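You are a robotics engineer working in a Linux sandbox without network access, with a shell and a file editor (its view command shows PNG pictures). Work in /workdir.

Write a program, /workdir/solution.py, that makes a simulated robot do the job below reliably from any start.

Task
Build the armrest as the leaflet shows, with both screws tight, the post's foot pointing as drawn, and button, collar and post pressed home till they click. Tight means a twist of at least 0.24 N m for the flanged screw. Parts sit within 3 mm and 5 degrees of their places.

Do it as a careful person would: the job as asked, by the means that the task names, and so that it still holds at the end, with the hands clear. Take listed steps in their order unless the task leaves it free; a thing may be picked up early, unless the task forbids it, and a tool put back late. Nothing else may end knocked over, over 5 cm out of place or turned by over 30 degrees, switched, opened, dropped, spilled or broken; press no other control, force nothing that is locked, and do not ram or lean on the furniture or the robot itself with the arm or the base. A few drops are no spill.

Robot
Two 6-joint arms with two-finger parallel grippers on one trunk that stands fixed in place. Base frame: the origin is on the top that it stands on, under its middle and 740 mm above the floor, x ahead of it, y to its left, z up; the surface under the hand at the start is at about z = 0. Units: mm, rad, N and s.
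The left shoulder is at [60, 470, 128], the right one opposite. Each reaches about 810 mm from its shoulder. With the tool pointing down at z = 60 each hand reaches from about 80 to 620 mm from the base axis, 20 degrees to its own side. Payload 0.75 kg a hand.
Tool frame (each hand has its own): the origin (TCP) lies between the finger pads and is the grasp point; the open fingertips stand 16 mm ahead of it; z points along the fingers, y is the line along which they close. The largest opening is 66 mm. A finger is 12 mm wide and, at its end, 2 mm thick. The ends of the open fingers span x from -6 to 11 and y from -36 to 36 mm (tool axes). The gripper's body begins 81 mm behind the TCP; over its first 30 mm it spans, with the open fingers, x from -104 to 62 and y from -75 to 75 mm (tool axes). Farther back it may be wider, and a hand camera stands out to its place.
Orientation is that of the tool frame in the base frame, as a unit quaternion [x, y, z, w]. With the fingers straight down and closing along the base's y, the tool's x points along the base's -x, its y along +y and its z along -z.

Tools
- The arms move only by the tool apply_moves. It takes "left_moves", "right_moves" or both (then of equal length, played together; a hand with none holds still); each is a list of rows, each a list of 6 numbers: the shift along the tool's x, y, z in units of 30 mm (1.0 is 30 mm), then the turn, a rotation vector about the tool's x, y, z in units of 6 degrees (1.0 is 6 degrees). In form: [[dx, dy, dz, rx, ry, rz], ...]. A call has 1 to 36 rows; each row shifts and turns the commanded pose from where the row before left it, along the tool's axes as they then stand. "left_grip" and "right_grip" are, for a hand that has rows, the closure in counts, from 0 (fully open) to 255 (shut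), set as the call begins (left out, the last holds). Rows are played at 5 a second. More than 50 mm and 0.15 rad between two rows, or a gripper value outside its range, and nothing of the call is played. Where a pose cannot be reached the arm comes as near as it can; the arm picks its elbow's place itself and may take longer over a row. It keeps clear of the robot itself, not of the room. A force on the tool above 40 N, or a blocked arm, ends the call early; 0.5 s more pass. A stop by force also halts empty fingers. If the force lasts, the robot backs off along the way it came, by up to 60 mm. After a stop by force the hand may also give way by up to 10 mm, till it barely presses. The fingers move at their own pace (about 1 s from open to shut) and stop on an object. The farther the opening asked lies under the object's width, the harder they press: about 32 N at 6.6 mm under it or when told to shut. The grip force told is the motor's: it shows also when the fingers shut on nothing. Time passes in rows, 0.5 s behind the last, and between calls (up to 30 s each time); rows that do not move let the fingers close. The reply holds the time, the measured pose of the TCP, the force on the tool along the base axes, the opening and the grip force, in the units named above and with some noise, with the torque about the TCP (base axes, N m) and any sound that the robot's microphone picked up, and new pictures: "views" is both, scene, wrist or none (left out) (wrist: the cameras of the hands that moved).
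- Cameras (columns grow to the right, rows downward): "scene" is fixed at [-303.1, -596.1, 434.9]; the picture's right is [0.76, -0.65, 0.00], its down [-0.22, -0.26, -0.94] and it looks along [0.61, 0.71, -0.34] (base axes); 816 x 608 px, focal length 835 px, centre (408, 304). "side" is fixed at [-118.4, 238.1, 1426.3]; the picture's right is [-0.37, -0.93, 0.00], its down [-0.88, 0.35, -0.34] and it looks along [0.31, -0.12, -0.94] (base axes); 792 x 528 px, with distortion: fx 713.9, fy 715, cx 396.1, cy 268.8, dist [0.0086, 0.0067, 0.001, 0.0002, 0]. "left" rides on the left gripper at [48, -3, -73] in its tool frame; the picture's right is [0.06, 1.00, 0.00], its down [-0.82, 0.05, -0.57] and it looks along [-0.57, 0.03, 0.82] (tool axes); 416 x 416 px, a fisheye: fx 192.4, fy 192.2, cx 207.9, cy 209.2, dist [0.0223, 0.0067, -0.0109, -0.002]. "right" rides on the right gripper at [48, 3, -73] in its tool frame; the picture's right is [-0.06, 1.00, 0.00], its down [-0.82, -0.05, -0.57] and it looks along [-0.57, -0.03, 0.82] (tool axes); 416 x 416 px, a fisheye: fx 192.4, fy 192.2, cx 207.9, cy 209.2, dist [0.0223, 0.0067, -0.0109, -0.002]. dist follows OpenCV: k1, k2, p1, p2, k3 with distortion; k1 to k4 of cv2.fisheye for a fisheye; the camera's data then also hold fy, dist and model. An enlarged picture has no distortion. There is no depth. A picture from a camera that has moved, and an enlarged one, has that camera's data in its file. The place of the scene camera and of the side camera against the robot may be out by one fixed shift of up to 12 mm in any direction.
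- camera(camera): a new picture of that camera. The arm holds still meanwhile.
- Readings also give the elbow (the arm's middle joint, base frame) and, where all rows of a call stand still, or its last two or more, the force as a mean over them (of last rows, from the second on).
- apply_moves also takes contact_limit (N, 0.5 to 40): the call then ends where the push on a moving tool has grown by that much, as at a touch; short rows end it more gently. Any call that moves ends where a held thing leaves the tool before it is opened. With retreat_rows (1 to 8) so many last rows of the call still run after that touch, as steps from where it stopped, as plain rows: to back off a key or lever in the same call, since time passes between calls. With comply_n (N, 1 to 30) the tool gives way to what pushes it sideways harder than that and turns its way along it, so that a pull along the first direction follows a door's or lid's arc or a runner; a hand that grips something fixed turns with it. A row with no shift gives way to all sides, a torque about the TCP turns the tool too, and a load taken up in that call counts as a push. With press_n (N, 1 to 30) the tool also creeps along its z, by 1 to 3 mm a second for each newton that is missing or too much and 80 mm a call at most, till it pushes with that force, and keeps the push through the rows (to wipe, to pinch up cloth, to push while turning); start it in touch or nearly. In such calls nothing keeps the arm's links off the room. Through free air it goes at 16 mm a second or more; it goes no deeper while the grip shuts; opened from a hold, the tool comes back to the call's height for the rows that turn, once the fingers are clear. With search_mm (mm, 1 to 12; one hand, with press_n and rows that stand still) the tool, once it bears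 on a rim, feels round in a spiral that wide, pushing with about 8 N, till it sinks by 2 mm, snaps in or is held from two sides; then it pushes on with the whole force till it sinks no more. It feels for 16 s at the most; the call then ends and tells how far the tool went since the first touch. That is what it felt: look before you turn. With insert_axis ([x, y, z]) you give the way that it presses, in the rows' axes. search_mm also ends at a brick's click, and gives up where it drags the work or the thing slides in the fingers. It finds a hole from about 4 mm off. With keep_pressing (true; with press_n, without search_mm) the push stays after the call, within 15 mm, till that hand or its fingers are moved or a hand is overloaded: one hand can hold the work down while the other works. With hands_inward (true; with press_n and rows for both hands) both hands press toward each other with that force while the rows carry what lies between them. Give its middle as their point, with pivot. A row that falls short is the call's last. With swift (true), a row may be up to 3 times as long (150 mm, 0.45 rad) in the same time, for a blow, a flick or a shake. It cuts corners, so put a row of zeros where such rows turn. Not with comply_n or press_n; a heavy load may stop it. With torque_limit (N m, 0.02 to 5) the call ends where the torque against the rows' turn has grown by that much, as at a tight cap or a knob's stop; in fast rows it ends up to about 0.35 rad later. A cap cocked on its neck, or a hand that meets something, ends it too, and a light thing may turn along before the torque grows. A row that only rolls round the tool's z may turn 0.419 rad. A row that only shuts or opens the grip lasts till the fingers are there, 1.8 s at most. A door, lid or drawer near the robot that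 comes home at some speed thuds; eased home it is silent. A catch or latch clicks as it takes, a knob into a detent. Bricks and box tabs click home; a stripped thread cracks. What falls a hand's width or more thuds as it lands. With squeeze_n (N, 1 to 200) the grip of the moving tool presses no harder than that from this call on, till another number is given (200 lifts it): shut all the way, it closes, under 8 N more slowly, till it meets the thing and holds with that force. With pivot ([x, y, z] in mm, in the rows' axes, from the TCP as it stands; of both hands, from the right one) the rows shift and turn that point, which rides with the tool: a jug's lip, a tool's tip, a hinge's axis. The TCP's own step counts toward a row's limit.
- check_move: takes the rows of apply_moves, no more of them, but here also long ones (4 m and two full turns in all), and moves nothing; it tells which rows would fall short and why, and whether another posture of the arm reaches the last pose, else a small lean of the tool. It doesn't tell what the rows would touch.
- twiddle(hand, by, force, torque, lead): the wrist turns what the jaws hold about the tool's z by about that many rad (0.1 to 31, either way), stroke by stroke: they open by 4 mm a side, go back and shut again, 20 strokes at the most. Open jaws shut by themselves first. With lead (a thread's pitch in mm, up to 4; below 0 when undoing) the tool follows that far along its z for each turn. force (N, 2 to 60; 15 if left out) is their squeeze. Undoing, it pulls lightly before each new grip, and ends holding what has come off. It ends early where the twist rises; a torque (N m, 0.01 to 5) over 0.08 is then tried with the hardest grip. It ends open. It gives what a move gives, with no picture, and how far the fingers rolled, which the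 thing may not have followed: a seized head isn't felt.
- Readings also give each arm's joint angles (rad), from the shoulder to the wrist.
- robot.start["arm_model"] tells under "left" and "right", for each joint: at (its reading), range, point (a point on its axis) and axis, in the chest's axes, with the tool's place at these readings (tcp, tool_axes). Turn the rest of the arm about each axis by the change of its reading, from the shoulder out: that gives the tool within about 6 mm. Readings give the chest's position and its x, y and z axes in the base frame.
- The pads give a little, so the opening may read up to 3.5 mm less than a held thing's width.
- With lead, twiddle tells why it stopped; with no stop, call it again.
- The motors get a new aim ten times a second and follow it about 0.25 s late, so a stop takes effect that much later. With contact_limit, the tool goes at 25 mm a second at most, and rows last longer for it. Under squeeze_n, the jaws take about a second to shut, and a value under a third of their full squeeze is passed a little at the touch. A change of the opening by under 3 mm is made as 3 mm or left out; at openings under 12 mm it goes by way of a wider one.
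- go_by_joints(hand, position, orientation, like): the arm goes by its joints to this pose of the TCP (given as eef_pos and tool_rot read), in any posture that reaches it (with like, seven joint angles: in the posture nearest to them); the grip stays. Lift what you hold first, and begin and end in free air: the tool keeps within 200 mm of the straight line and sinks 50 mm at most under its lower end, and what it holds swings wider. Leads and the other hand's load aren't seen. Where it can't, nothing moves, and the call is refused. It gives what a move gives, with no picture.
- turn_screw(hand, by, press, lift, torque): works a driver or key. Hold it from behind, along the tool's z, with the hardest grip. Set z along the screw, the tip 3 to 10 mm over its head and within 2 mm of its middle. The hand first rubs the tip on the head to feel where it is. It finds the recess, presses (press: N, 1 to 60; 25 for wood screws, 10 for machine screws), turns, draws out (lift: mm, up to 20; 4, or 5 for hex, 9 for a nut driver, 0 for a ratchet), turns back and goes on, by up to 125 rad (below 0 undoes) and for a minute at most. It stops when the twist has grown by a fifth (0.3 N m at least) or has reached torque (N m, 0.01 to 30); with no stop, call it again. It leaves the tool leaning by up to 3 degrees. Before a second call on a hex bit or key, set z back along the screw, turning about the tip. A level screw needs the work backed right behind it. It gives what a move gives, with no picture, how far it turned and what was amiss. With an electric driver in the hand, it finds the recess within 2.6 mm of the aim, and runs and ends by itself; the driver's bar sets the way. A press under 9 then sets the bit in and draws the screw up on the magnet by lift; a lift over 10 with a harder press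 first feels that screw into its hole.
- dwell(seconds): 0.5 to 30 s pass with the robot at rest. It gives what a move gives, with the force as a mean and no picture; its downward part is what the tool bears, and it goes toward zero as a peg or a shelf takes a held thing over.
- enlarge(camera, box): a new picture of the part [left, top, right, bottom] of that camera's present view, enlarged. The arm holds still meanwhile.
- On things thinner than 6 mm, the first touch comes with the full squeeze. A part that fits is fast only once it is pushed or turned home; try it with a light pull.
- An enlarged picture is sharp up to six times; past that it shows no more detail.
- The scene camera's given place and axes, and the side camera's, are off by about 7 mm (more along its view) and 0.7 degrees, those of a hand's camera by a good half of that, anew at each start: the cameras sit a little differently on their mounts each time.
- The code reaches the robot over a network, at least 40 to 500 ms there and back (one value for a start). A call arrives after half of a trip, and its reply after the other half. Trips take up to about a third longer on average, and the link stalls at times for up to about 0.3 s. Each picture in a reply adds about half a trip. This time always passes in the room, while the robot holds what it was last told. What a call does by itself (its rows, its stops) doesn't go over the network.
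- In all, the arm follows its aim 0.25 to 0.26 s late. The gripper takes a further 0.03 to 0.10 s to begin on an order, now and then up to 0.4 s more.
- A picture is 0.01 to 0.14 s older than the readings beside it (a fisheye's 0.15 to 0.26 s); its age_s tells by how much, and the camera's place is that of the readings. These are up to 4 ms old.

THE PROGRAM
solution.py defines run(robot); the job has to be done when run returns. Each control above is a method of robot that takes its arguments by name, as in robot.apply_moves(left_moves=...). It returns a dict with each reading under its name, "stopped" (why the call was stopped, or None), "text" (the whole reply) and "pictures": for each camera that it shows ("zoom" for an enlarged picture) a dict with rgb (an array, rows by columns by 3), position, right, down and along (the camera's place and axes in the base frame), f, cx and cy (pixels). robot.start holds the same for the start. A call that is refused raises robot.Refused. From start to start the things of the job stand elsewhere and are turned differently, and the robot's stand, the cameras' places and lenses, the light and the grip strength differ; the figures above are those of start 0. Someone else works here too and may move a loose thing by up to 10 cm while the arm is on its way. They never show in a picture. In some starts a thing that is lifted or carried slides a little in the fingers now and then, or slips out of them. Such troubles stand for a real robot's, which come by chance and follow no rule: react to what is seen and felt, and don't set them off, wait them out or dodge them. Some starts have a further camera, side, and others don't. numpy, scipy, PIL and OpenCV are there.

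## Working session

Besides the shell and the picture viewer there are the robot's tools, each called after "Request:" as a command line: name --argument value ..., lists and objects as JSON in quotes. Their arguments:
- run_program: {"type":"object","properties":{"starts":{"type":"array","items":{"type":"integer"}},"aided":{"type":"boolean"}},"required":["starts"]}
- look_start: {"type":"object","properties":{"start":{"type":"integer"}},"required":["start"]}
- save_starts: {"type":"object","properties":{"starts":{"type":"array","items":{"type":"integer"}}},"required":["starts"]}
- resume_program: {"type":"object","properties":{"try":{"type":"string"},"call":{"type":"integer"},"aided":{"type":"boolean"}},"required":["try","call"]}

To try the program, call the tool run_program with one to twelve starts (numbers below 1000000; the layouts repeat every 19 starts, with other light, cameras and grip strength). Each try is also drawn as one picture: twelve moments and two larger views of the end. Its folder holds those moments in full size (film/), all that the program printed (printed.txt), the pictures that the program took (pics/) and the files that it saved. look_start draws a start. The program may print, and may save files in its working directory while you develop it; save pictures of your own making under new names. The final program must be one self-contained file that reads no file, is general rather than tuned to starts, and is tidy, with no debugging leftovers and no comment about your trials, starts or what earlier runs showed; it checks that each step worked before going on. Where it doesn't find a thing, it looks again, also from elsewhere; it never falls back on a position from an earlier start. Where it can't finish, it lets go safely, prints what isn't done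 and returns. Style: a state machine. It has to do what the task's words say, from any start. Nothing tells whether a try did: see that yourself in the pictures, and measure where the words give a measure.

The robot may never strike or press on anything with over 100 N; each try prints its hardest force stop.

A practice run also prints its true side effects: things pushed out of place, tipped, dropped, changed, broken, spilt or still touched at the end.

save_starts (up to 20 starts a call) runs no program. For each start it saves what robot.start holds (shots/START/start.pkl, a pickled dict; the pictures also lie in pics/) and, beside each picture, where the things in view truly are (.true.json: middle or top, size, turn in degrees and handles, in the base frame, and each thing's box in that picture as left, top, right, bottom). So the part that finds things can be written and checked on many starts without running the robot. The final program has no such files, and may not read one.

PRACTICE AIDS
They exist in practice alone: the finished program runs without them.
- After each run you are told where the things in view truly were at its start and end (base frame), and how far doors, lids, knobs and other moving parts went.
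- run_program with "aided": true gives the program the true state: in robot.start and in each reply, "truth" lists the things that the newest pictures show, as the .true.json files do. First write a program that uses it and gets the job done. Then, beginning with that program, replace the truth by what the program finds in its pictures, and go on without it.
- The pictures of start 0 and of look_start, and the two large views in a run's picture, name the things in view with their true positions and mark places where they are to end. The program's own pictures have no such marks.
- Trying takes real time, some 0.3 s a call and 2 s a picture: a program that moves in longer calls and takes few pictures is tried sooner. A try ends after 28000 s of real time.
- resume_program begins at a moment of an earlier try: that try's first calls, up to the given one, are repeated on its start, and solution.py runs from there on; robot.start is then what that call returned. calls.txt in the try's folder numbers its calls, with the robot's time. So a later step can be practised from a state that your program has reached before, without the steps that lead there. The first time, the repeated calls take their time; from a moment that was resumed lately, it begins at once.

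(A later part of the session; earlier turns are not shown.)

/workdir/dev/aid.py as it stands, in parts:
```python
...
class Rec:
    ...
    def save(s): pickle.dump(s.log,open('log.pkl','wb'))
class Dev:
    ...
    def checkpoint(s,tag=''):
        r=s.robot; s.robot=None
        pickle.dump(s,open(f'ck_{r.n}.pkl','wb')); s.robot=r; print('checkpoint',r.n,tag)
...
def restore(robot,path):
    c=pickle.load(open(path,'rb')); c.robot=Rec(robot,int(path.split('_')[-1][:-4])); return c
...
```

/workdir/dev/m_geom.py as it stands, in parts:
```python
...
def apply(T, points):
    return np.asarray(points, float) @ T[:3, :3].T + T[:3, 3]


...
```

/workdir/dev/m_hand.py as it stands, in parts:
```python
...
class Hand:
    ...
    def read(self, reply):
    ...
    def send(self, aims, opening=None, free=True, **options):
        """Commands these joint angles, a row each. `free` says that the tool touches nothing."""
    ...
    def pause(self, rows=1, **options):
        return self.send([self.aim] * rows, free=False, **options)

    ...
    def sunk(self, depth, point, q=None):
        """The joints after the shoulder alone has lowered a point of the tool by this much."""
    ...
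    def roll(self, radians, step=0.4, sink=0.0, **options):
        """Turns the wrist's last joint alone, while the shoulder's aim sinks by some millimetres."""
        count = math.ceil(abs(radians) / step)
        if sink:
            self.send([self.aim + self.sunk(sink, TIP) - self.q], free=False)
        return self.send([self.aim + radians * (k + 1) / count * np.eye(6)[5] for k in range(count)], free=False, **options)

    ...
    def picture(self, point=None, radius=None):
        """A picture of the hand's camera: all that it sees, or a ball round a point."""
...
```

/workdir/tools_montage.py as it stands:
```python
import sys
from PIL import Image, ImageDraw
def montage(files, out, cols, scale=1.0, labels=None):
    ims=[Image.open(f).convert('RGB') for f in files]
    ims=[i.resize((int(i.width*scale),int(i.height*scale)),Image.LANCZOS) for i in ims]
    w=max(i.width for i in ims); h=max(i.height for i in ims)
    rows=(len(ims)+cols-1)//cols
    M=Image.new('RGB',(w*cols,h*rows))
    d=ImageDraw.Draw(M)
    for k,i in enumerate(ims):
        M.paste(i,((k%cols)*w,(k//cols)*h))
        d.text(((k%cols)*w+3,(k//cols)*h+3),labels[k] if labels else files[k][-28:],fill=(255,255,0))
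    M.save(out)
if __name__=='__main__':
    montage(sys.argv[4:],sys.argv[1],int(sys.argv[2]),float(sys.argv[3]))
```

Request:
resume_program --try "012_start0" --call 130

```text
start 0: the program ran to its end; ended at 209 s after 48 calls; force stops 0; side effects: ar screw1 is still touched; picture: runs/013_start0/film.png
truly, at the start (base frame, mm): backing plate middle [335.0, 240.0, 24.0], turned 0.0 degrees; arm sleeve middle [313.0, 434.0, 50.0], turned 164.0 degrees; button spring middle [269.0, 114.0, 13.0], turned -168.0 degrees; flanged screw middle [470.0, 62.0, 9.0], turned 33.0 degrees; flanged screw middle [369.0, -191.0, 9.0], turned -156.0 degrees; height button middle [323.0, -183.0, 11.0], turned -7.0 degrees; guide collar middle [120.0, -142.0, 9.0], turned 159.0 degrees; arm post middle [483.0, -111.0, 24.0], turned 1.0 degrees; arm pad middle [345.0, 35.0, 31.0], turned -90.0 degrees; cross screwdriver middle [435.0, -284.0, 15.0], turned -24.0 degrees; leaflet middle [629.0, 75.0, 133.0], turned -90.0 degrees
truly, at the end (base frame, mm): backing plate middle [346.0, 36.0, 40.0], turned -90.0 degrees; arm sleeve middle [345.0, 37.0, 92.0], turned -90.0 degrees; button spring middle [269.0, 114.0, 13.0], turned -168.0 degrees; flanged screw middle [470.0, 62.0, 9.0], turned 33.0 degrees; flanged screw middle [346.0, -49.0, 52.0], turned -176.0 degrees; height button middle [323.0, -183.0, 11.0], turned -7.0 degrees; guide collar middle [120.0, -142.0, 9.0], turned 159.0 degrees; arm post middle [483.0, -111.0, 24.0], turned 1.0 degrees; arm pad middle [346.0, 36.0, 31.0], turned -90.0 degrees; cross screwdriver middle [435.0, -284.0, 15.0], turned -24.0 degrees; leaflet middle [629.0, 75.0, 133.0], turned -90.0 degrees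; insulating tape middle [635.0, 515.0, 10.0], turned -90.0 degrees
5 [0.12, -0.05, -0.04] roll -0.98 lag -0.012
settled 0.9 141 t 164.2 axis at tips [  1.19 -82.17  59.2 ] F [ 6.1  7.2 -0.8] w 17.5 [-0.12, 0.19, 0.03] roll -0.98 lag 0.004
lowered 145 t 167.7 axis at tips [  1.12 -81.91  58.2 ] F [-3.9 -5.5 -0.7] w 17.5 [0.18, -0.08, -0.03] roll -0.98 lag 0.004
checkpoint 145 head
back 146 t 169.4 axis at tips [ -0.98 -81.64  58.27] F [-4.  -3.9  4. ] w 17.5 [-0.09, -0.06, -0.03] roll -2.79 lag -0.011
closed 147 t 170.5 axis at tips [  1.56 -83.14  58.4 ] F [-2.15 -3.86  4.67] w 9.5 [-0.01, 0.04, 0.0] roll -2.80 lag -0.004
rolled 150 t 174.6 axis at tips [  0.32 -83.54  57.62] F [-2.5 -3.4  3.7] w 9.5 [-0.17, 0.23, 0.02] roll 1.50 lag 0.004
153 175s screw r screw share 1.00 n 50 rms 0.38 moved [ 0.04 -0.71 -0.65 -0.93  0.14 -1.04] p [346.65 -49.32  43.79] #15
screw at [  1.65 -84.32  43.79] [-0.01  0.01  1.  ]
back 155 t 180.2 axis at tips [ -1.23 -81.47  57.98] F [-4.7 -6.1  4.8] w 17.5 [0.11, -0.07, -0.06] roll -2.78 lag -0.018
closed 156 t 181.3 axis at tips [  1.64 -83.04  58.32] F [-2.69 -4.66  4.56] w 9.5 [0.02, -0.02, -0.06] roll -2.80 lag -0.002
rolled 158 t 185.0 axis at tips [ -0.03 -83.42  57.73] F [-2.2 -3.7  4.5] w 9.5 [-0.15, 0.22, 0.04] roll 1.49 lag 0.011
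161 186s screw r screw share 0.97 n 47 rms 0.36 moved [ 0.06  0.02 -0.11 -0.3  -0.04 -0.19] p [346.72 -49.3   43.67] #16
screw at [  1.72 -84.3   43.67] [-0.01  0.01  1.  ]
back 163 t 190.7 axis at tips [  1.87 -83.76  58.1 ] F [ 0.3 -2.7  5.2] w 16.2 [-0.19, 0.09, 0.01] roll -2.79 lag -0.009
closed 164 t 191.8 axis at tips [  2.04 -83.13  58.08] F [ 0.58 -0.4   4.96] w 9.8 [-0.08, 0.06, 0.0] roll -2.80 lag -0.002
rolled 166 t 195.5 axis at tips [ -0.03 -83.02  57.61] F [-2.3 -3.5  4. ] w 9.5 [-0.17, 0.12, 0.03] roll 1.49 lag 0.015
169 196s screw r screw share 0.99 n 50 rms 0.36 moved [ 0.06 -0.06 -0.31 -0.05  0.   -0.04] p [346.77 -49.36  43.37] #17
screw at [  1.77 -84.36  43.37] [-0.01  0.01  1.  ]
back 171 t 201.1 axis at tips [  2.64 -82.63  58.06] F [-2.5 -4.6  2. ] w 17.5 [0.04, -0.02, -0.01] roll -2.79 lag -0.013
closed 172 t 202.4 axis at tips [  2.44 -82.61  58.03] F [-1.74 -3.55  3.14] w 9.5 [0.1, -0.03, -0.04] roll -2.80 lag -0.004
rolled 174 t 206.3 axis at tips [ -0.86 -82.56  57.36] F [-0.7 -3.1  6. ] w 9.5 [-0.18, 0.16, 0.06] roll 1.49 lag 0.006
177 207s screw r screw share 0.98 n 48 rms 0.36 moved [ 0.   -0.06 -0.37 -0.12 -0.03 -0.08] p [346.78 -49.42  43.  ] #18
screw at [  1.78 -84.42  43.  ] [-0.01  0.02  1.  ]
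checkpoint 178 4 strokes
```

```bash
cd /workdir; head -12 runs/013_start0/printed.txt | cut -c1-200; python3 tools_montage.py tmp/m1.png 3 1 $(ls runs/013_start0/pics/*zoom.png)
```

```text
open 131 t 154.4 axis at tips [  0.78 -84.15  54.01] F [-0.64 -1.43  3.21] w 24.5 [-0.13, 0.09, 0.04] roll 1.63 lag 0.004
back 132 t 155.7 axis at tips [  1.99 -84.17  53.48] F [ 0.  -2.6  6.3] w 24.5 [0.25, 0.15, -0.18] roll 0.76 lag -0.021
135 157s screw r screw share 0.81 n 128 rms 0.42 moved [ 0.18  0.82 -0.01  1.61 -0.22  2.46] p [346.61 -48.6   44.43] #14
screw at [  1.61 -83.6   44.43] [-0.01 -0.01  1.  ]
mid 138 t 161.6 axis at tips [  2.01 -82.73  58.99] F [-0.2 -0.9 -2.3] w 17.5 [0.12, -0.05, -0.04] roll -0.98 lag -0.012
settled 0.9 141 t 164.2 axis at tips [  1.19 -82.17  59.2 ] F [ 6.1  7.2 -0.8] w 17.5 [-0.12, 0.19, 0.03] roll -0.98 lag 0.004
lowered 145 t 167.7 axis at tips [  1.12 -81.91  58.2 ] F [-3.9 -5.5 -0.7] w 17.5 [0.18, -0.08, -0.03] roll -0.98 lag 0.004
checkpoint 145 head
back 146 t 169.4 axis at tips [ -0.98 -81.64  58.27] F [-4.  -3.9  4. ] w 17.5 [-0.09, -0.06, -0.03] roll -2.79 lag -0.011
closed 147 t 170.5 axis at tips [  1.56 -83.14  58.4 ] F [-2.15 -3.86  4.67] w 9.5 [-0.01, 0.04, 0.0] roll -2.80 lag -0.004
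rolled 150 t 174.6 axis at tips [  0.32 -83.54  57.62] F [-2.5 -3.4  3.7] w 9.5 [-0.17, 0.23, 0.02] roll 1.50 lag 0.004
153 175s screw r screw share 1.00 n 50 rms 0.38 moved [ 0.04 -0.71 -0.65 -0.93  0.14 -1.04] p [346.65 -49.32  43.79] #15
```

View /workdir/tmp/m1.png

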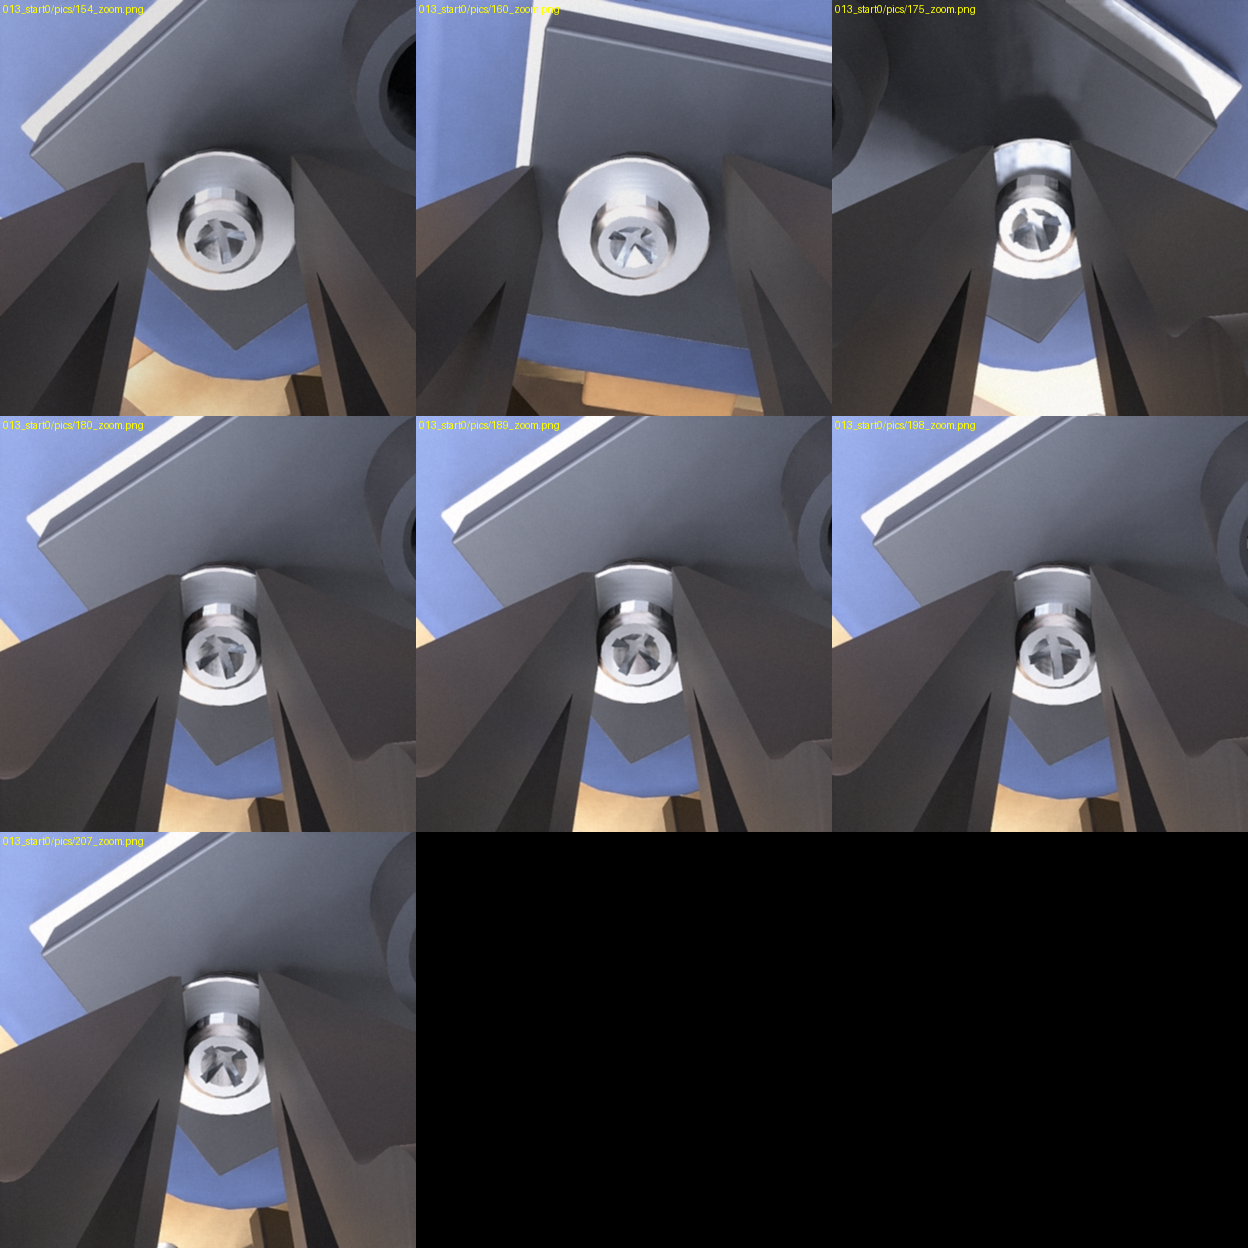

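```bash
cd /workdir; cat > solution.py <<'E'
import sys; sys.path.insert(0,'/workdir/dev')
from aid import *
def run(robot):
    c=restore(robot,'/workdir/runs/013_start0/ck_178.pkl'); b=c.robot; h=c.hands[1]
    th=min([t for t in c.things if t.kind.name=='screw'],key=lambda t:t.T[1,3])
    def rel(tag):
        P=inv(c.jig)@h.T; print(tag,b.n,'t',b.time,'tips',apply(P,(0,0,16)),'F',h.force,'w',h.opening,b.last['right_wrist_torque'],'roll %.2f lag %.3f'%(h.q[5],h.aim[5]-h.q[5]))
    def see():
        h.picture(apply(c.jig,(0,-85,56)),26)
        t=[(t['centre'],t['yaw'],t['foot_top_z']) for t in b.log[-1][2].get('truth',[]) if t['name']=='flanged screw']
        print('   truth',t)
    E=np.eye(6)
    def back(lo):
        q=h.q.copy(); q[5]=h.aim[5]
        up=h.aim.copy(); up[1]=h.sunk(-3,TIP)[1]+h.lead[1]-h.FRICTION[1]
        down=h.aim.copy(); down[1]=h.sunk(0.7,TIP)[1]+h.lead[1]+h.FRICTION[1]; down[5]=lo
        n=math.ceil((up[5]-lo)/0.41)
        h.send([h.aim,up]+[up+E[5]*(lo-up[5])*(k+1)/n for k in range(n)]+[down],opening=17,free=False)
    def forth(hi,**o):
        n=math.ceil((hi-h.aim[5])/0.41)
        return h.send([h.aim]+[h.aim+E[5]*(hi-h.aim[5])*(k+1)/n for k in range(n)],opening=0,free=False,**o)
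    try:
        see()
        for k in range(10):
            back(-2.8); rel('back'); 
            if k<3: see()
            r=forth(1.5,torque_limit=0.15); rel('forth'); see()
            if r['stopped']: print(r['text']); break
        c.checkpoint('snug')
    finally: b.save()
E
```

```text
(no output)
```

Request:
resume_program --try "013_start0" --call 178 --aided true

```text
start 0: the program ran to its end; ended at 284 s after 34 calls; force stops 0; side effects: none; picture: runs/014_start0/film.png
truly, at the start (base frame, mm): backing plate middle [335.0, 240.0, 24.0], turned 0.0 degrees; arm sleeve middle [313.0, 434.0, 50.0], turned 164.0 degrees; button spring middle [269.0, 114.0, 13.0], turned -168.0 degrees; flanged screw middle [470.0, 62.0, 9.0], turned 33.0 degrees; flanged screw middle [369.0, -191.0, 9.0], turned -156.0 degrees; height button middle [323.0, -183.0, 11.0], turned -7.0 degrees; guide collar middle [120.0, -142.0, 9.0], turned 159.0 degrees; arm post middle [483.0, -111.0, 24.0], turned 1.0 degrees; arm pad middle [345.0, 35.0, 31.0], turned -90.0 degrees; cross screwdriver middle [435.0, -284.0, 15.0], turned -24.0 degrees; leaflet middle [629.0, 75.0, 133.0], turned -90.0 degrees
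truly, at the end (base frame, mm): backing plate middle [346.0, 35.0, 40.0], turned -90.0 degrees; arm sleeve middle [345.0, 36.0, 92.0], turned -90.0 degrees; button spring middle [269.0, 114.0, 13.0], turned -168.0 degrees; flanged screw middle [470.0, 62.0, 9.0], turned 33.0 degrees; flanged screw middle [345.0, -50.0, 51.0], turned -124.0 degrees; height button middle [323.0, -183.0, 11.0], turned -7.0 degrees; guide collar middle [120.0, -142.0, 9.0], turned 159.0 degrees; arm post middle [483.0, -111.0, 24.0], turned 1.0 degrees; arm pad middle [345.0, 35.0, 31.0], turned -90.0 degrees; cross screwdriver middle [435.0, -284.0, 15.0], turned -24.0 degrees; leaflet middle [629.0, 75.0, 133.0], turned -90.0 degrees; insulating tape middle [635.0, 515.0, 10.0], turned -90.0 degrees
, [43.0, 60.0])]
back 195 t 242.8 tips [  1.31 -80.9   67.95] F [-1.4 -2.2  1.3] w 17.0 [0.07, 0.03, -0.03] roll -2.79 lag -0.006
  [196 apply_moves] None right joints allow a turn about the tool's z of: [1.571, -4.538]
forth 196 t 246.1 tips [  0.73 -81.11  67.51] F [-2.1 -2.4  1.1] w 0.0 [-0.18, 0.03, 0.03] roll 1.49 lag 0.011
   truth [([470.0, 62.0, 9.0], 33.0, [0.0, 17.0]), ([345.0, -50.0, 51.0], -124.0, [43.0, 60.0])]
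back 198 t 250.1 tips [  0.79 -80.95  70.29] F [-0.1  0.6  1.6] w 17.0 [-0.12, 0.09, -0.01] roll -2.79 lag -0.006
  [199 apply_moves] None right joints allow a turn about the tool's z of: [1.571, -4.538]
forth 199 t 253.7 tips [  1.06 -81.08  67.83] F [-1.3 -3.3 -0.5] w 0.0 [0.11, -0.01, -0.03] roll 1.49 lag 0.011
   truth [([470.0, 62.0, 9.0], 33.0, [0.0, 17.0]), ([345.0, -50.0, 51.0], -124.0, [43.0, 60.0])]
back 201 t 257.7 tips [  1.05 -81.11  69.39] F [-0.8 -2.   0. ] w 17.0 [0.06, -0.02, 0.0] roll -2.79 lag -0.006
  [202 apply_moves] None right joints allow a turn about the tool's z of: [1.571, -4.538]
forth 202 t 261.0 tips [  1.09 -80.91  69.  ] F [-0.7 -1.4 -0.3] w 0.0 [-0.03, 0.06, -0.04] roll 1.49 lag 0.011
   truth [([470.0, 62.0, 9.0], 33.0, [0.0, 17.0]), ([345.0, -50.0, 51.0], -124.0, [43.0, 60.0])]
back 204 t 264.9 tips [  0.96 -81.12  71.02] F [0.2 0.1 1.2] w 17.0 [-0.1, 0.0, -0.02] roll -2.80 lag 0.001
  [205 apply_moves] None right joints allow a turn about the tool's z of: [1.571, -4.538]
forth 205 t 268.2 tips [  1.32 -81.19  70.78] F [-2.  -2.5  0.2] w 0.0 [0.04, -0.05, -0.04] roll 1.49 lag 0.011
   truth [([470.0, 62.0, 9.0], 33.0, [0.0, 17.0]), ([345.0, -50.0, 51.0], -124.0, [43.0, 60.0])]
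back 207 t 272.3 tips [  1.1  -81.21  73.21] F [0.6 3.2 1.6] w 17.0 [-0.19, 0.09, -0.01] roll -2.80 lag -0.002
  [208 apply_moves] None right joints allow a turn about the tool's z of: [1.571, -4.538]
forth 208 t 275.6 tips [  1.   -80.99  72.69] F [ 1.  -0.1  1.2] w 0.0 [-0.13, 0.04, 0.02] roll 1.49 lag 0.013
   truth [([470.0, 62.0, 9.0], 33.0, [0.0, 17.0]), ([345.0, -50.0, 51.0], -124.0, [43.0, 60.0])]
back 210 t 279.7 tips [  0.9  -80.51  76.01] F [-0.2 -0.3  0.3] w 17.0 [-0.05, 0.02, -0.01] roll -2.80 lag -0.000
  [211 apply_moves] None right joints allow a turn about the tool's z of: [1.571, -4.538]
forth 211 t 283.4 tips [  1.2  -80.87  75.5 ] F [-2.3 -2.9 -0.2] w 0.0 [0.06, -0.04, 0.01] roll 1.49 lag 0.011
   truth [([470.0, 62.0, 9.0], 33.0, [0.0, 17.0]), ([345.0, -50.0, 51.0], -124.0, [43.0, 60.0])]
checkpoint 212 snug
```

```bash
cd /workdir; cut -c1-200 runs/014_start0/printed.txt | head -40
```

```text
   truth [([470.0, 62.0, 9.0], 33.0, [0.0, 17.0]), ([346.0, -49.0, 52.0], -176.0, [44.0, 61.0])]
back 180 t 212.9 tips [  0.9  -81.46  59.16] F [1.8 2.3 1.7] w 17.5 [-0.18, 0.05, 0.03] roll -2.79 lag -0.006
   truth [([470.0, 62.0, 9.0], 33.0, [0.0, 17.0]), ([346.0, -49.0, 52.0], -176.0, [44.0, 61.0])]
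  [182 apply_moves] None right joints allow a turn about the tool's z of: [1.571, -4.538]
forth 182 t 216.4 tips [  0.01 -83.57  58.31] F [-0.9 -2.4  2.6] w 9.0 [-0.19, 0.13, 0.02] roll 1.49 lag 0.013
   truth [([470.0, 62.0, 9.0], 33.0, [0.0, 17.0]), ([346.0, -49.0, 52.0], -55.0, [43.0, 60.0])]
back 184 t 220.4 tips [  0.42 -81.62  60.48] F [-2.2 -3.2 -0.5] w 17.0 [0.03, -0.1, 0.01] roll -2.80 lag 0.001
   truth [([470.0, 62.0, 9.0], 33.0, [0.0, 17.0]), ([346.0, -49.0, 52.0], -55.0, [43.0, 60.0])]
  [186 apply_moves] None right joints allow a turn about the tool's z of: [1.571, -4.538]
forth 186 t 223.9 tips [  2.41 -83.15  60.82] F [-2.5 -4.7 -0.2] w 0.0 [0.1, -0.08, 0.0] roll 1.49 lag 0.009
   truth [([470.0, 62.0, 9.0], 33.0, [0.0, 17.0]), ([346.0, -49.0, 51.0], -125.0, [43.0, 60.0])]
back 188 t 227.8 tips [  0.87 -82.43  62.84] F [-2.2 -3.8 -0.1] w 17.0 [-0.02, 0.07, 0.0] roll -2.79 lag -0.006
   truth [([470.0, 62.0, 9.0], 33.0, [0.0, 17.0]), ([345.0, -50.0, 51.0], -124.0, [43.0, 60.0])]
  [190 apply_moves] None right joints allow a turn about the tool's z of: [1.571, -4.538]
forth 190 t 231.4 tips [  1.09 -81.95  62.24] F [1.5 2.4 1.7] w 0.0 [-0.16, 0.06, 0.02] roll 1.48 lag 0.016
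   truth [([470.0, 62.0, 9.0], 33.0, [0.0, 17.0]), ([345.0, -50.0, 51.0], -124.0, [43.0, 60.0])]
back 192 t 235.3 tips [  1.1 -81.4  65.4] F [-0.9 -2.7  0.6] w 17.0 [0.02, 0.01, -0.03] roll -2.80 lag -0.004
  [193 apply_moves] None right joints allow a turn about the tool's z of: [1.571, -4.538]
forth 193 t 238.9 tips [  0.88 -81.34  64.66] F [-2.3 -3.1  0.1] w 0.0 [0.02, -0.11, -0.03] roll 1.49 lag 0.009
   truth [([470.0, 62.0, 9.0], 33.0, [0.0, 17.0]), ([345.0, -50.0, 51.0], -124.0, [43.0, 60.0])]
back 195 t 242.8 tips [  1.31 -80.9   67.95] F [-1.4 -2.2  1.3] w 17.0 [0.07, 0.03, -0.03] roll -2.79 lag -0.006
  [196 apply_moves] None right joints allow a turn about the tool's z of: [1.571, -4.538]
forth 196 t 246.1 tips [  0.73 -81.11  67.51] F [-2.1 -2.4  1.1] w 0.0 [-0.18, 0.03, 0.03] roll 1.49 lag 0.011
   truth [([470.0, 62.0, 9.0], 33.0, [0.0, 17.0]), ([345.0, -50.0, 51.0], -124.0, [43.0, 60.0])]
back 198 t 250.1 tips [  0.79 -80.95  70.29] F [-0.1  0.6  1.6] w 17.0 [-0.12, 0.09, -0.01] roll -2.79 lag -0.006
  [199 apply_moves] None right joints allow a turn about the tool's z of: [1.571, -4.538]
forth 199 t 253.7 tips [  1.06 -81.08  67.83] F [-1.3 -3.3 -0.5] w 0.0 [0.11, -0.01, -0.03] roll 1.49 lag 0.011
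   truth [([470.0, 62.0, 9.0], 33.0, [0.0, 17.0]), ([345.0, -50.0, 51.0], -124.0, [43.0, 60.0])]
back 201 t 257.7 tips [  1.05 -81.11  69.39] F [-0.8 -2.   0. ] w 17.0 [0.06, -0.02, 0.0] roll -2.79 lag -0.006
  [202 apply_moves] None right joints allow a turn about the tool's z of: [1.571, -4.538]
forth 202 t 261.0 tips [  1.09 -80.91  69.  ] F [-0.7 -1.4 -0.3] w 0.0 [-0.03, 0.06, -0.04] roll 1.49 lag 0.011
   truth [([470.0, 62.0, 9.0], 33.0, [0.0, 17.0]), ([345.0, -50.0, 51.0], -124.0, [43.0, 60.0])]
back 204 t 264.9 tips [  0.96 -81.12  71.02] F [0.2 0.1 1.2] w 17.0 [-0.1, 0.0, -0.02] roll -2.80 lag 0.001
  [205 apply_moves] None right joints allow a turn about the tool's z of: [1.571, -4.538]
forth 205 t 268.2 tips [  1.32 -81.19  70.78] F [-2.  -2.5  0.2] w 0.0 [0.04, -0.05, -0.04] roll 1.49 lag 0.011
   truth [([470.0, 62.0, 9.0], 33.0, [0.0, 17.0]), ([345.0, -50.0, 51.0], -124.0, [43.0, 60.0])]
back 207 t 272.3 tips [  1.1  -81.21  73.21] F [0.6 3.2 1.6] w 17.0 [-0.19, 0.09, -0.01] roll -2.80 lag -0.002
  [208 apply_moves] None right joints allow a turn about the tool's z of: [1.571, -4.538]
forth 208 t 275.6 tips [  1.   -80.99  72.69] F [ 1.  -0.1  1.2] w 0.0 [-0.13, 0.04, 0.02] roll 1.49 lag 0.013
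   truth [([470.0, 62.0, 9.0], 33.0, [0.0, 17.0]), ([345.0, -50.0, 51.0], -124.0, [43.0, 60.0])]
```

```bash
cd /workdir; cat > solution.py <<'E'
import sys; sys.path.insert(0,'/workdir/dev')
from aid import *
def run(robot):
    c=restore(robot,'/workdir/runs/013_start0/ck_178.pkl'); b=c.robot; h=c.hands[1]
    th=min([t for t in c.things if t.kind.name=='screw'],key=lambda t:t.T[1,3])
    def rel(tag):
        P=inv(c.jig)@h.T; print(tag,b.n,'t',b.time,'tips',apply(P,(0,0,16)),'F',h.force,'w',h.opening,b.last['right_wrist_torque'],'roll %.2f lag %.3f'%(h.q[5],h.aim[5]-h.q[5]),'sh %.0f'%(1e3*(h.aim-h.q-h.lead)[1]))
    def see():
        h.picture(apply(c.jig,(0,-85,56)),26)
        t=[(t['centre'],t['yaw'],t['foot_top_z']) for t in b.log[-1][2].get('truth',[]) if t['name']=='flanged screw' and t['centre'][0]<400]
        print('   truth',t)
    E=np.eye(6)
    def back(lo):
        up=h.aim.copy(); up[1]=h.sunk(-2.5,TIP)[1]+h.lead[1]-h.FRICTION[1]
        down=h.aim.copy(); down[1]=h.sunk(3.5,TIP)[1]+h.lead[1]+h.FRICTION[1]; down[5]=lo
        n=math.ceil((up[5]-lo)/0.41)
        h.send([h.aim,up]+[up+E[5]*(lo-up[5])*(k+1)/n for k in range(n)]+[down],opening=18,free=False)
    def forth(hi,step=0.41,**o):
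        n=math.ceil((hi-h.aim[5])/step)
        return h.send([h.aim]+[h.aim+E[5]*(hi-h.aim[5])*(k+1)/n for k in range(n)],opening=0,free=False,**o)
    try:
        for k in range(12):
            back(-2.8); rel('back'); 
            if k<2: see()
            r=forth(1.5,torque_limit=0.12); rel('forth'); see()
            if r['stopped']: break
        c.checkpoint('snug')
        if h.aim[5]>0.5: back(-2.0); rel('back'); h.pause(opening=0)
        for k in range(8):
            h.roll(0.06); rel('step')
        see()
    finally: b.save()
E
```

```text
(no output)
```

Request:
resume_program --try "013_start0" --call 178 --aided true

```text
start 0: the program ran to its end; ended at 310 s after 49 calls; force stops 0; side effects: ar screw1 is still touched; picture: runs/015_start0/film.png
truly, at the start (base frame, mm): backing plate middle [335.0, 240.0, 24.0], turned 0.0 degrees; arm sleeve middle [313.0, 434.0, 50.0], turned 164.0 degrees; button spring middle [269.0, 114.0, 13.0], turned -168.0 degrees; flanged screw middle [470.0, 62.0, 9.0], turned 33.0 degrees; flanged screw middle [369.0, -191.0, 9.0], turned -156.0 degrees; height button middle [323.0, -183.0, 11.0], turned -7.0 degrees; guide collar middle [120.0, -142.0, 9.0], turned 159.0 degrees; arm post middle [483.0, -111.0, 24.0], turned 1.0 degrees; arm pad middle [345.0, 35.0, 31.0], turned -90.0 degrees; cross screwdriver middle [435.0, -284.0, 15.0], turned -24.0 degrees; leaflet middle [629.0, 75.0, 133.0], turned -90.0 degrees
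truly, at the end (base frame, mm): backing plate middle [346.0, 36.0, 40.0], turned -90.0 degrees; arm sleeve middle [345.0, 36.0, 92.0], turned -90.0 degrees; button spring middle [269.0, 114.0, 13.0], turned -168.0 degrees; flanged screw middle [470.0, 62.0, 9.0], turned 33.0 degrees; flanged screw middle [346.0, -49.0, 48.0], turned -177.0 degrees; height button middle [323.0, -183.0, 11.0], turned -7.0 degrees; guide collar middle [120.0, -142.0, 9.0], turned 159.0 degrees; arm post middle [483.0, -111.0, 24.0], turned 1.0 degrees; arm pad middle [346.0, 36.0, 31.0], turned -90.0 degrees; cross screwdriver middle [435.0, -284.0, 15.0], turned -24.0 degrees; leaflet middle [629.0, 75.0, 133.0], turned -90.0 degrees; insulating tape middle [635.0, 515.0, 10.0], turned -90.0 degrees
llow a turn about the tool's z of: [1.571, -4.538]
forth 206 t 275.6 tips [  0.32 -82.51  57.65] F [0.5 0.1 6.4] w 0.0 [-0.18, 0.09, 0.04] roll 1.49 lag 0.014 sh 23
   truth [([345.0, -49.0, 48.0], -104.0, [40.0, 57.0])]
back 208 t 279.7 tips [  0.52 -81.56  60.4 ] F [-0.7 -2.2  1. ] w 18.0 [0.0, -0.04, 0.02] roll -2.79 lag -0.006 sh 28
  [209 apply_moves] None right joints allow a turn about the tool's z of: [1.571, -4.538]
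forth 209 t 283.0 tips [ -0.42 -81.42  57.37] F [-2.  -3.2  1.3] w 0.0 [0.09, -0.1, -0.03] roll 1.49 lag 0.011 sh 21
   truth [([346.0, -49.0, 48.0], -135.0, [40.0, 57.0])]
back 211 t 287.1 tips [ -0.17 -81.7   59.98] F [-0.4  0.9  1. ] w 18.0 [-0.06, 0.08, -0.01] roll -2.80 lag -0.000 sh 28
  [212 apply_moves] None right joints allow a turn about the tool's z of: [1.571, -4.538]
forth 212 t 290.6 tips [  0.62 -82.45  57.39] F [-3.2 -4.7  0.4] w 0.0 [0.05, -0.08, -0.01] roll 1.49 lag 0.011 sh 22
   truth [([345.0, -49.0, 48.0], -177.0, [40.0, 57.0])]
back 214 t 294.8 tips [  0.3  -82.01  59.81] F [-1.2 -2.6  1.4] w 18.0 [-0.08, 0.1, 0.02] roll -2.79 lag -0.008 sh 27
  [215 apply_moves] None right joints allow a turn about the tool's z of: [1.571, -4.538]
forth 215 t 298.2 tips [  0.31 -81.96  57.67] F [-0.1 -0.6  2.3] w 0.0 [-0.08, 0.02, 0.01] roll 1.49 lag 0.013 sh 22
   truth [([346.0, -49.0, 48.0], -177.0, [40.0, 57.0])]
checkpoint 216 snug
back 217 t 301.8 tips [ -0.15 -81.9   59.41] F [-3.5 -3.5  0.5] w 18.0 [0.06, -0.04, 0.02] roll -2.00 lag -0.002 sh 26
step 219 t 303.7 tips [ -0.19 -82.08  57.63] F [-5.3 -7.2 -0.4] w 0.0 [0.14, -0.12, -0.01] roll -1.94 lag 0.003 sh 22
step 220 t 304.6 tips [ -0.19 -82.06  57.52] F [-2.8 -3.9  0. ] w 0.0 [0.1, -0.08, 0.01] roll -1.88 lag 0.005 sh 22
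step 221 t 305.5 tips [ -0.14 -82.01  57.56] F [-1.9 -2.4  0.2] w 0.0 [0.03, -0.06, 0.0] roll -1.82 lag 0.002 sh 22
step 222 t 306.4 tips [ -0.07 -81.99  57.37] F [-3.5 -3.5  0.9] w 0.0 [0.04, -0.08, 0.04] roll -1.76 lag 0.004 sh 21
step 223 t 307.2 tips [ -0.07 -81.93  57.31] F [-1.8 -2.8  1.1] w 0.0 [-0.03, -0.05, 0.03] roll -1.70 lag 0.003 sh 21
step 224 t 308.1 tips [  0.   -81.86  57.35] F [-1.5 -2.2  1.5] w 0.0 [-0.01, -0.08, -0.02] roll -1.64 lag 0.002 sh 21
step 225 t 309.0 tips [  0.01 -81.9   57.3 ] F [-2.6 -1.9  0.1] w 0.0 [0.0, -0.06, 0.01] roll -1.59 lag 0.008 sh 21
step 226 t 309.8 tips [ -0.03 -81.77  57.32] F [-1.7 -2.   0.8] w 0.0 [-0.02, -0.04, 0.04] roll -1.53 lag 0.009 sh 21
   truth [([346.0, -49.0, 48.0], -177.0, [40.0, 57.0])]
```

```bash
cd /workdir; grep -v "joints allow" runs/015_start0/printed.txt | cut -c1-170 | head -30
```

```text
back 179 t 212.6 tips [  0.58 -81.87  57.32] F [-3.4 -3.4 -0.3] w 17.5 [0.04, 0.0, 0.0] roll -2.80 lag -0.000 sh 23
   truth [([346.0, -49.0, 52.0], -176.0, [44.0, 61.0])]
forth 181 t 216.3 tips [  0.26 -83.54  56.85] F [-3.2 -4.9  2.3] w 9.5 [-0.03, 0.07, 0.01] roll 1.49 lag 0.006 sh 21
   truth [([346.0, -49.0, 51.0], -61.0, [43.0, 60.0])]
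back 183 t 220.3 tips [  0.38 -81.95  58.08] F [-2.3 -2.5  0.1] w 18.5 [-0.1, 0.03, -0.01] roll -2.80 lag -0.002 sh 25
   truth [([346.0, -49.0, 52.0], -61.0, [43.0, 60.0])]
forth 185 t 223.8 tips [  0.2  -83.63  57.  ] F [-1.8 -6.1  3.9] w 9.0 [-0.2, 0.17, 0.04] roll 1.49 lag 0.014 sh 23
   truth [([346.0, -49.0, 51.0], 53.0, [42.0, 59.0])]
back 187 t 227.8 tips [  0.77 -82.64  58.95] F [-1.7 -3.4  1.2] w 18.0 [-0.03, 0.01, -0.03] roll -2.80 lag -0.004 sh 25
forth 188 t 231.3 tips [  0.64 -83.59  57.63] F [-1.2 -4.6  2.7] w 9.0 [-0.16, 0.16, 0.04] roll 1.50 lag 0.004 sh 23
   truth [([346.0, -49.0, 50.0], 172.0, [42.0, 59.0])]
back 190 t 235.2 tips [  0.36 -82.13  58.61] F [0.6 1.4 2.1] w 18.0 [-0.13, 0.16, -0.04] roll -2.80 lag -0.005 sh 24
forth 191 t 238.5 tips [ -0.59 -82.95  57.06] F [-2.8 -2.1  1. ] w 9.0 [-0.18, 0.09, 0.05] roll 1.48 lag 0.016 sh 21
   truth [([346.0, -49.0, 50.0], -51.0, [41.0, 58.0])]
back 193 t 242.6 tips [ -0.11 -82.03  58.84] F [-1.5 -1.8  0.6] w 18.0 [-0.05, 0.05, -0.03] roll -2.80 lag 0.000 sh 27
forth 194 t 245.9 tips [  0.86 -83.89  56.71] F [-1.2 -2.8  3.6] w 9.0 [-0.2, 0.07, 0.05] roll 1.49 lag 0.015 sh 21
   truth [([346.0, -49.0, 49.0], 86.0, [40.0, 58.0])]
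back 196 t 249.8 tips [ -0.2  -81.69  59.6 ] F [-0.6 -1.4  1.8] w 18.0 [-0.03, 0.07, 0.02] roll -2.80 lag -0.004 sh 27
forth 197 t 253.1 tips [  2.53 -84.24  57.82] F [-1.7 -3.3  4.4] w 0.0 [-0.03, 0.03, -0.01] roll 1.48 lag 0.016 sh 23
   truth [([345.0, -49.0, 49.0], -13.0, [40.0, 57.0])]
back 199 t 257.1 tips [  0.68 -82.21  59.56] F [1.6 0.9 2.6] w 18.0 [-0.17, 0.09, 0.02] roll -2.79 lag -0.007 sh 26
forth 200 t 260.3 tips [  0.92 -82.29  57.6 ] F [-0.8 -0.4  4.3] w 0.0 [-0.15, 0.02, 0.04] roll 1.48 lag 0.015 sh 22
   truth [([345.0, -49.0, 48.0], -82.0, [40.0, 57.0])]
back 202 t 264.3 tips [  0.62 -82.22  60.13] F [0.4 0.3 1.8] w 18.0 [-0.16, 0.08, 0.02] roll -2.80 lag -0.004 sh 28
forth 203 t 268.2 tips [  0.22 -82.23  57.53] F [-2.5 -2.9  1.7] w 0.0 [0.11, -0.11, 0.02] roll 1.49 lag 0.008 sh 22
   truth [([345.0, -49.0, 48.0], -90.0, [40.0, 57.0])]
back 205 t 272.3 tips [  0.41 -82.06  60.04] F [-1.   1.   1.3] w 18.0 [-0.05, 0.09, -0.04] roll -2.79 lag -0.008 sh 27
forth 206 t 275.6 tips [  0.32 -82.51  57.65] F [0.5 0.1 6.4] w 0.0 [-0.18, 0.09, 0.04] roll 1.49 lag 0.014 sh 23
   truth [([345.0, -49.0, 48.0], -104.0, [40.0, 57.0])]
back 208 t 279.7 tips [  0.52 -81.56  60.4 ] F [-0.7 -2.2  1. ] w 18.0 [0.0, -0.04, 0.02] roll -2.79 lag -0.006 sh 28
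```

```bash
cd /workdir; cat > solution.py <<'E'
import sys; sys.path.insert(0,'/workdir/dev')
from aid import *
def run(robot):
    c=restore(robot,'/workdir/runs/015_start0/ck_216.pkl'); b=c.robot; h=c.hands[1]
    th=min([t for t in c.things if t.kind.name=='screw'],key=lambda t:t.T[1,3])
    def rel(tag):
        P=inv(c.jig)@h.T; print(tag,b.n,'t',b.time,'tips',apply(P,(0,0,16)),'F',h.force,'w',h.opening,b.last['right_wrist_torque'],'roll %.2f lag %.3f'%(h.q[5],h.aim[5]-h.q[5]),'sh %.0f'%(1e3*(h.aim-h.q-h.lead)[1]))
    def see():
        h.picture(apply(c.jig,(0,-85,56)),26)
        t=[(t['centre'],t['yaw'],t['foot_top_z']) for t in b.log[-1][2].get('truth',[]) if t['name']=='flanged screw' and t['centre'][0]<400]
        print('   truth',t)
    E=np.eye(6)
    def back(lo,depth=12):
        up=h.aim.copy(); up[1]=h.sunk(-2.5,TIP)[1]+h.lead[1]-h.FRICTION[1]
        down=h.aim.copy(); down[1]=h.sunk(depth,TIP)[1]+h.lead[1]+h.FRICTION[1]; down[5]=lo
        n=math.ceil((up[5]-lo)/0.41)
        h.send([h.aim,up]+[up+E[5]*(lo-up[5])*(k+1)/n for k in range(n)]+[down,down],opening=18,free=False)
    def forth(hi,step=0.41,**o):
        n=math.ceil((hi-h.aim[5])/step)
        return h.send([h.aim]+[h.aim+E[5]*(hi-h.aim[5])*(k+1)/n for k in range(n)],opening=0,free=False,**o)
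    try:
        for k in range(6):
            back(-2.8,13 if k==0 else 10); rel('back'); 
            r=forth(1.5,torque_limit=0.12); rel('forth'); see()
            if r['stopped']: break
        c.checkpoint('snug')
        back(-1.0,10); rel('back'); h.pause(opening=0); rel('closed')
        for k in range(12):
            h.roll(0.04 if k<8 else 0.15); rel('step')
            if k in(3,7): see()
        see()
    finally: b.save()
E
```

```text
(no output)
```

Request:
resume_program --try "015_start0" --call 216 --aided true

```text
start 0: the program crashed; ended at 304 s after 4 calls; force stops 0; side effects: ar screw1 is still touched; picture: runs/016_start0/film.png
truly, at the start (base frame, mm): backing plate middle [335.0, 240.0, 24.0], turned 0.0 degrees; arm sleeve middle [313.0, 434.0, 50.0], turned 164.0 degrees; button spring middle [269.0, 114.0, 13.0], turned -168.0 degrees; flanged screw middle [470.0, 62.0, 9.0], turned 33.0 degrees; flanged screw middle [369.0, -191.0, 9.0], turned -156.0 degrees; height button middle [323.0, -183.0, 11.0], turned -7.0 degrees; guide collar middle [120.0, -142.0, 9.0], turned 159.0 degrees; arm post middle [483.0, -111.0, 24.0], turned 1.0 degrees; arm pad middle [345.0, 35.0, 31.0], turned -90.0 degrees; cross screwdriver middle [435.0, -284.0, 15.0], turned -24.0 degrees; leaflet middle [629.0, 75.0, 133.0], turned -90.0 degrees
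truly, at the end (base frame, mm): backing plate middle [346.0, 36.0, 40.0], turned -90.0 degrees; arm sleeve middle [346.0, 37.0, 92.0], turned -90.0 degrees; button spring middle [269.0, 114.0, 13.0], turned -168.0 degrees; flanged screw middle [470.0, 62.0, 9.0], turned 33.0 degrees; flanged screw middle [346.0, -49.0, 48.0], turned 176.0 degrees; height button middle [323.0, -183.0, 11.0], turned -7.0 degrees; guide collar middle [120.0, -142.0, 9.0], turned 159.0 degrees; arm post middle [483.0, -111.0, 24.0], turned 1.0 degrees; arm pad middle [346.0, 36.0, 31.0], turned -90.0 degrees; cross screwdriver middle [435.0, -284.0, 15.0], turned -24.0 degrees; leaflet middle [629.0, 75.0, 133.0], turned -90.0 degrees; insulating tape middle [635.0, 515.0, 10.0], turned -90.0 degrees
back 217 t 302.4 tips [ -0.59 -82.49  53.08] F [-0.3  1.1  6.4] w 18.0 [-0.23, 0.07, 0.02] roll -2.80 lag -0.004 sh 33
  [218 apply_moves] stopped in row 4 (right hand): the torque grew by the amount asked; the commanded pose is now the measured one right joints allow a turn about the tool's z of: [5.585, -0.349] | stopped in row 4 (right hand): the torque grew by the amount asked; the commanded pose is now the measured one
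forth 218 t 303.9 tips [  1.02 -83.73  53.77] F [-1.6 -0.2  5. ] w 9.0 [0.05, -0.04, -0.03] roll -2.65 lag 0.000 sh 13
   truth [([346.0, -49.0, 48.0], 176.0, [39.0, 57.0])]
checkpoint 219 snug
Traceback (most recent call last):
  File "solution.py", line 27, in run
    back(-1.0,10); rel('back'); h.pause(opening=0); rel('closed')
    ~~~~^^^^^^^^^
  File "solution.py", line 17, in back
    h.send([h.aim,up]+[up+E[5]*(lo-up[5])*(k+1)/n for k in range(n)]+[down,down],opening=18,free=False)
    ~~~~~~^^^^^^^^^^^^^^^^^^^^^^^^^^^^^^^^^^^^^^^^^^^^^^^^^^^^^^^^^^^^^^^^^^^^^^^^^^^^^^^^^^^^^^^^^^^^^
  File "/workdir/dev/m_hand.py", line 147, in send
    reply = self.cell.call("apply_moves", **{self.side + "_moves": rows}, **options)
  File "/workdir/dev/m_cell.py", line 18, in call
    reply = getattr(self.robot, control)(**arguments)
  File "/workdir/dev/aid.py", line 13, in f
    r=getattr(s.r,name)(**k); s.log.append((name,k,r)); s.n+=1
Refused: row 3 steps farther than a row can; nothing moved
```

```bash
cd /workdir; grep -v "None right joints allow" runs/016_start0/printed.txt | cut -c1-200 | head -22
```

```text
back 217 t 302.4 tips [ -0.59 -82.49  53.08] F [-0.3  1.1  6.4] w 18.0 [-0.23, 0.07, 0.02] roll -2.80 lag -0.004 sh 33
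  [218 apply_moves] stopped in row 4 (right hand): the torque grew by the amount asked; the commanded pose is now the measured one right joints allow a turn about the tool's z of: [5.585, -0.349] | st
forth 218 t 303.9 tips [  1.02 -83.73  53.77] F [-1.6 -0.2  5. ] w 9.0 [0.05, -0.04, -0.03] roll -2.65 lag 0.000 sh 13
   truth [([346.0, -49.0, 48.0], 176.0, [39.0, 57.0])]
checkpoint 219 snug
Traceback (most recent call last):
  File "solution.py", line 27, in run
    back(-1.0,10); rel('back'); h.pause(opening=0); rel('closed')
    ~~~~^^^^^^^^^
  File "solution.py", line 17, in back
    h.send([h.aim,up]+[up+E[5]*(lo-up[5])*(k+1)/n for k in range(n)]+[down,down],opening=18,free=False)
    ~~~~~~^^^^^^^^^^^^^^^^^^^^^^^^^^^^^^^^^^^^^^^^^^^^^^^^^^^^^^^^^^^^^^^^^^^^^^^^^^^^^^^^^^^^^^^^^^^^^
  File "/workdir/dev/m_hand.py", line 147, in send
    reply = self.cell.call("apply_moves", **{self.side + "_moves": rows}, **options)
  File "/workdir/dev/m_cell.py", line 18, in call
    reply = getattr(self.robot, control)(**arguments)
  File "/workdir/dev/aid.py", line 13, in f
    r=getattr(s.r,name)(**k); s.log.append((name,k,r)); s.n+=1
```

```bash
cd /workdir; python3 - <<'E'
s=open('solution.py').read()
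s=s.replace("015_start0/ck_216","016_start0/ck_219").replace("n=math.ceil((up[5]-lo)/0.41)","n=math.ceil(abs(up[5]-lo)/0.41)")
i=s.index("    try:")
s=s[:i]+'''    try:
        for k in range(8):
            h.roll(0.05,opening=0); rel('step')
        see()
        for k in range(4):
            h.roll(0.8); rel('step')
            if h.aim[5]-h.q[5]>0.04: break
        see()
        for k in range(6):
            back(-2.8,12); rel('back'); 
            r=forth(1.5,torque_limit=0.25); rel('forth'); see()
            if r['stopped']: break
        c.checkpoint('snug')
        back(-1.0,10); rel('back'); h.pause(opening=0); rel('closed')
        for k in range(12):
            h.roll(0.04 if k<8 else 0.15); rel('step')
            if k in(3,7): see()
        see()
    finally: b.save()
'''
open('solution.py','w').write(s)
E
```

```text
(no output)
```

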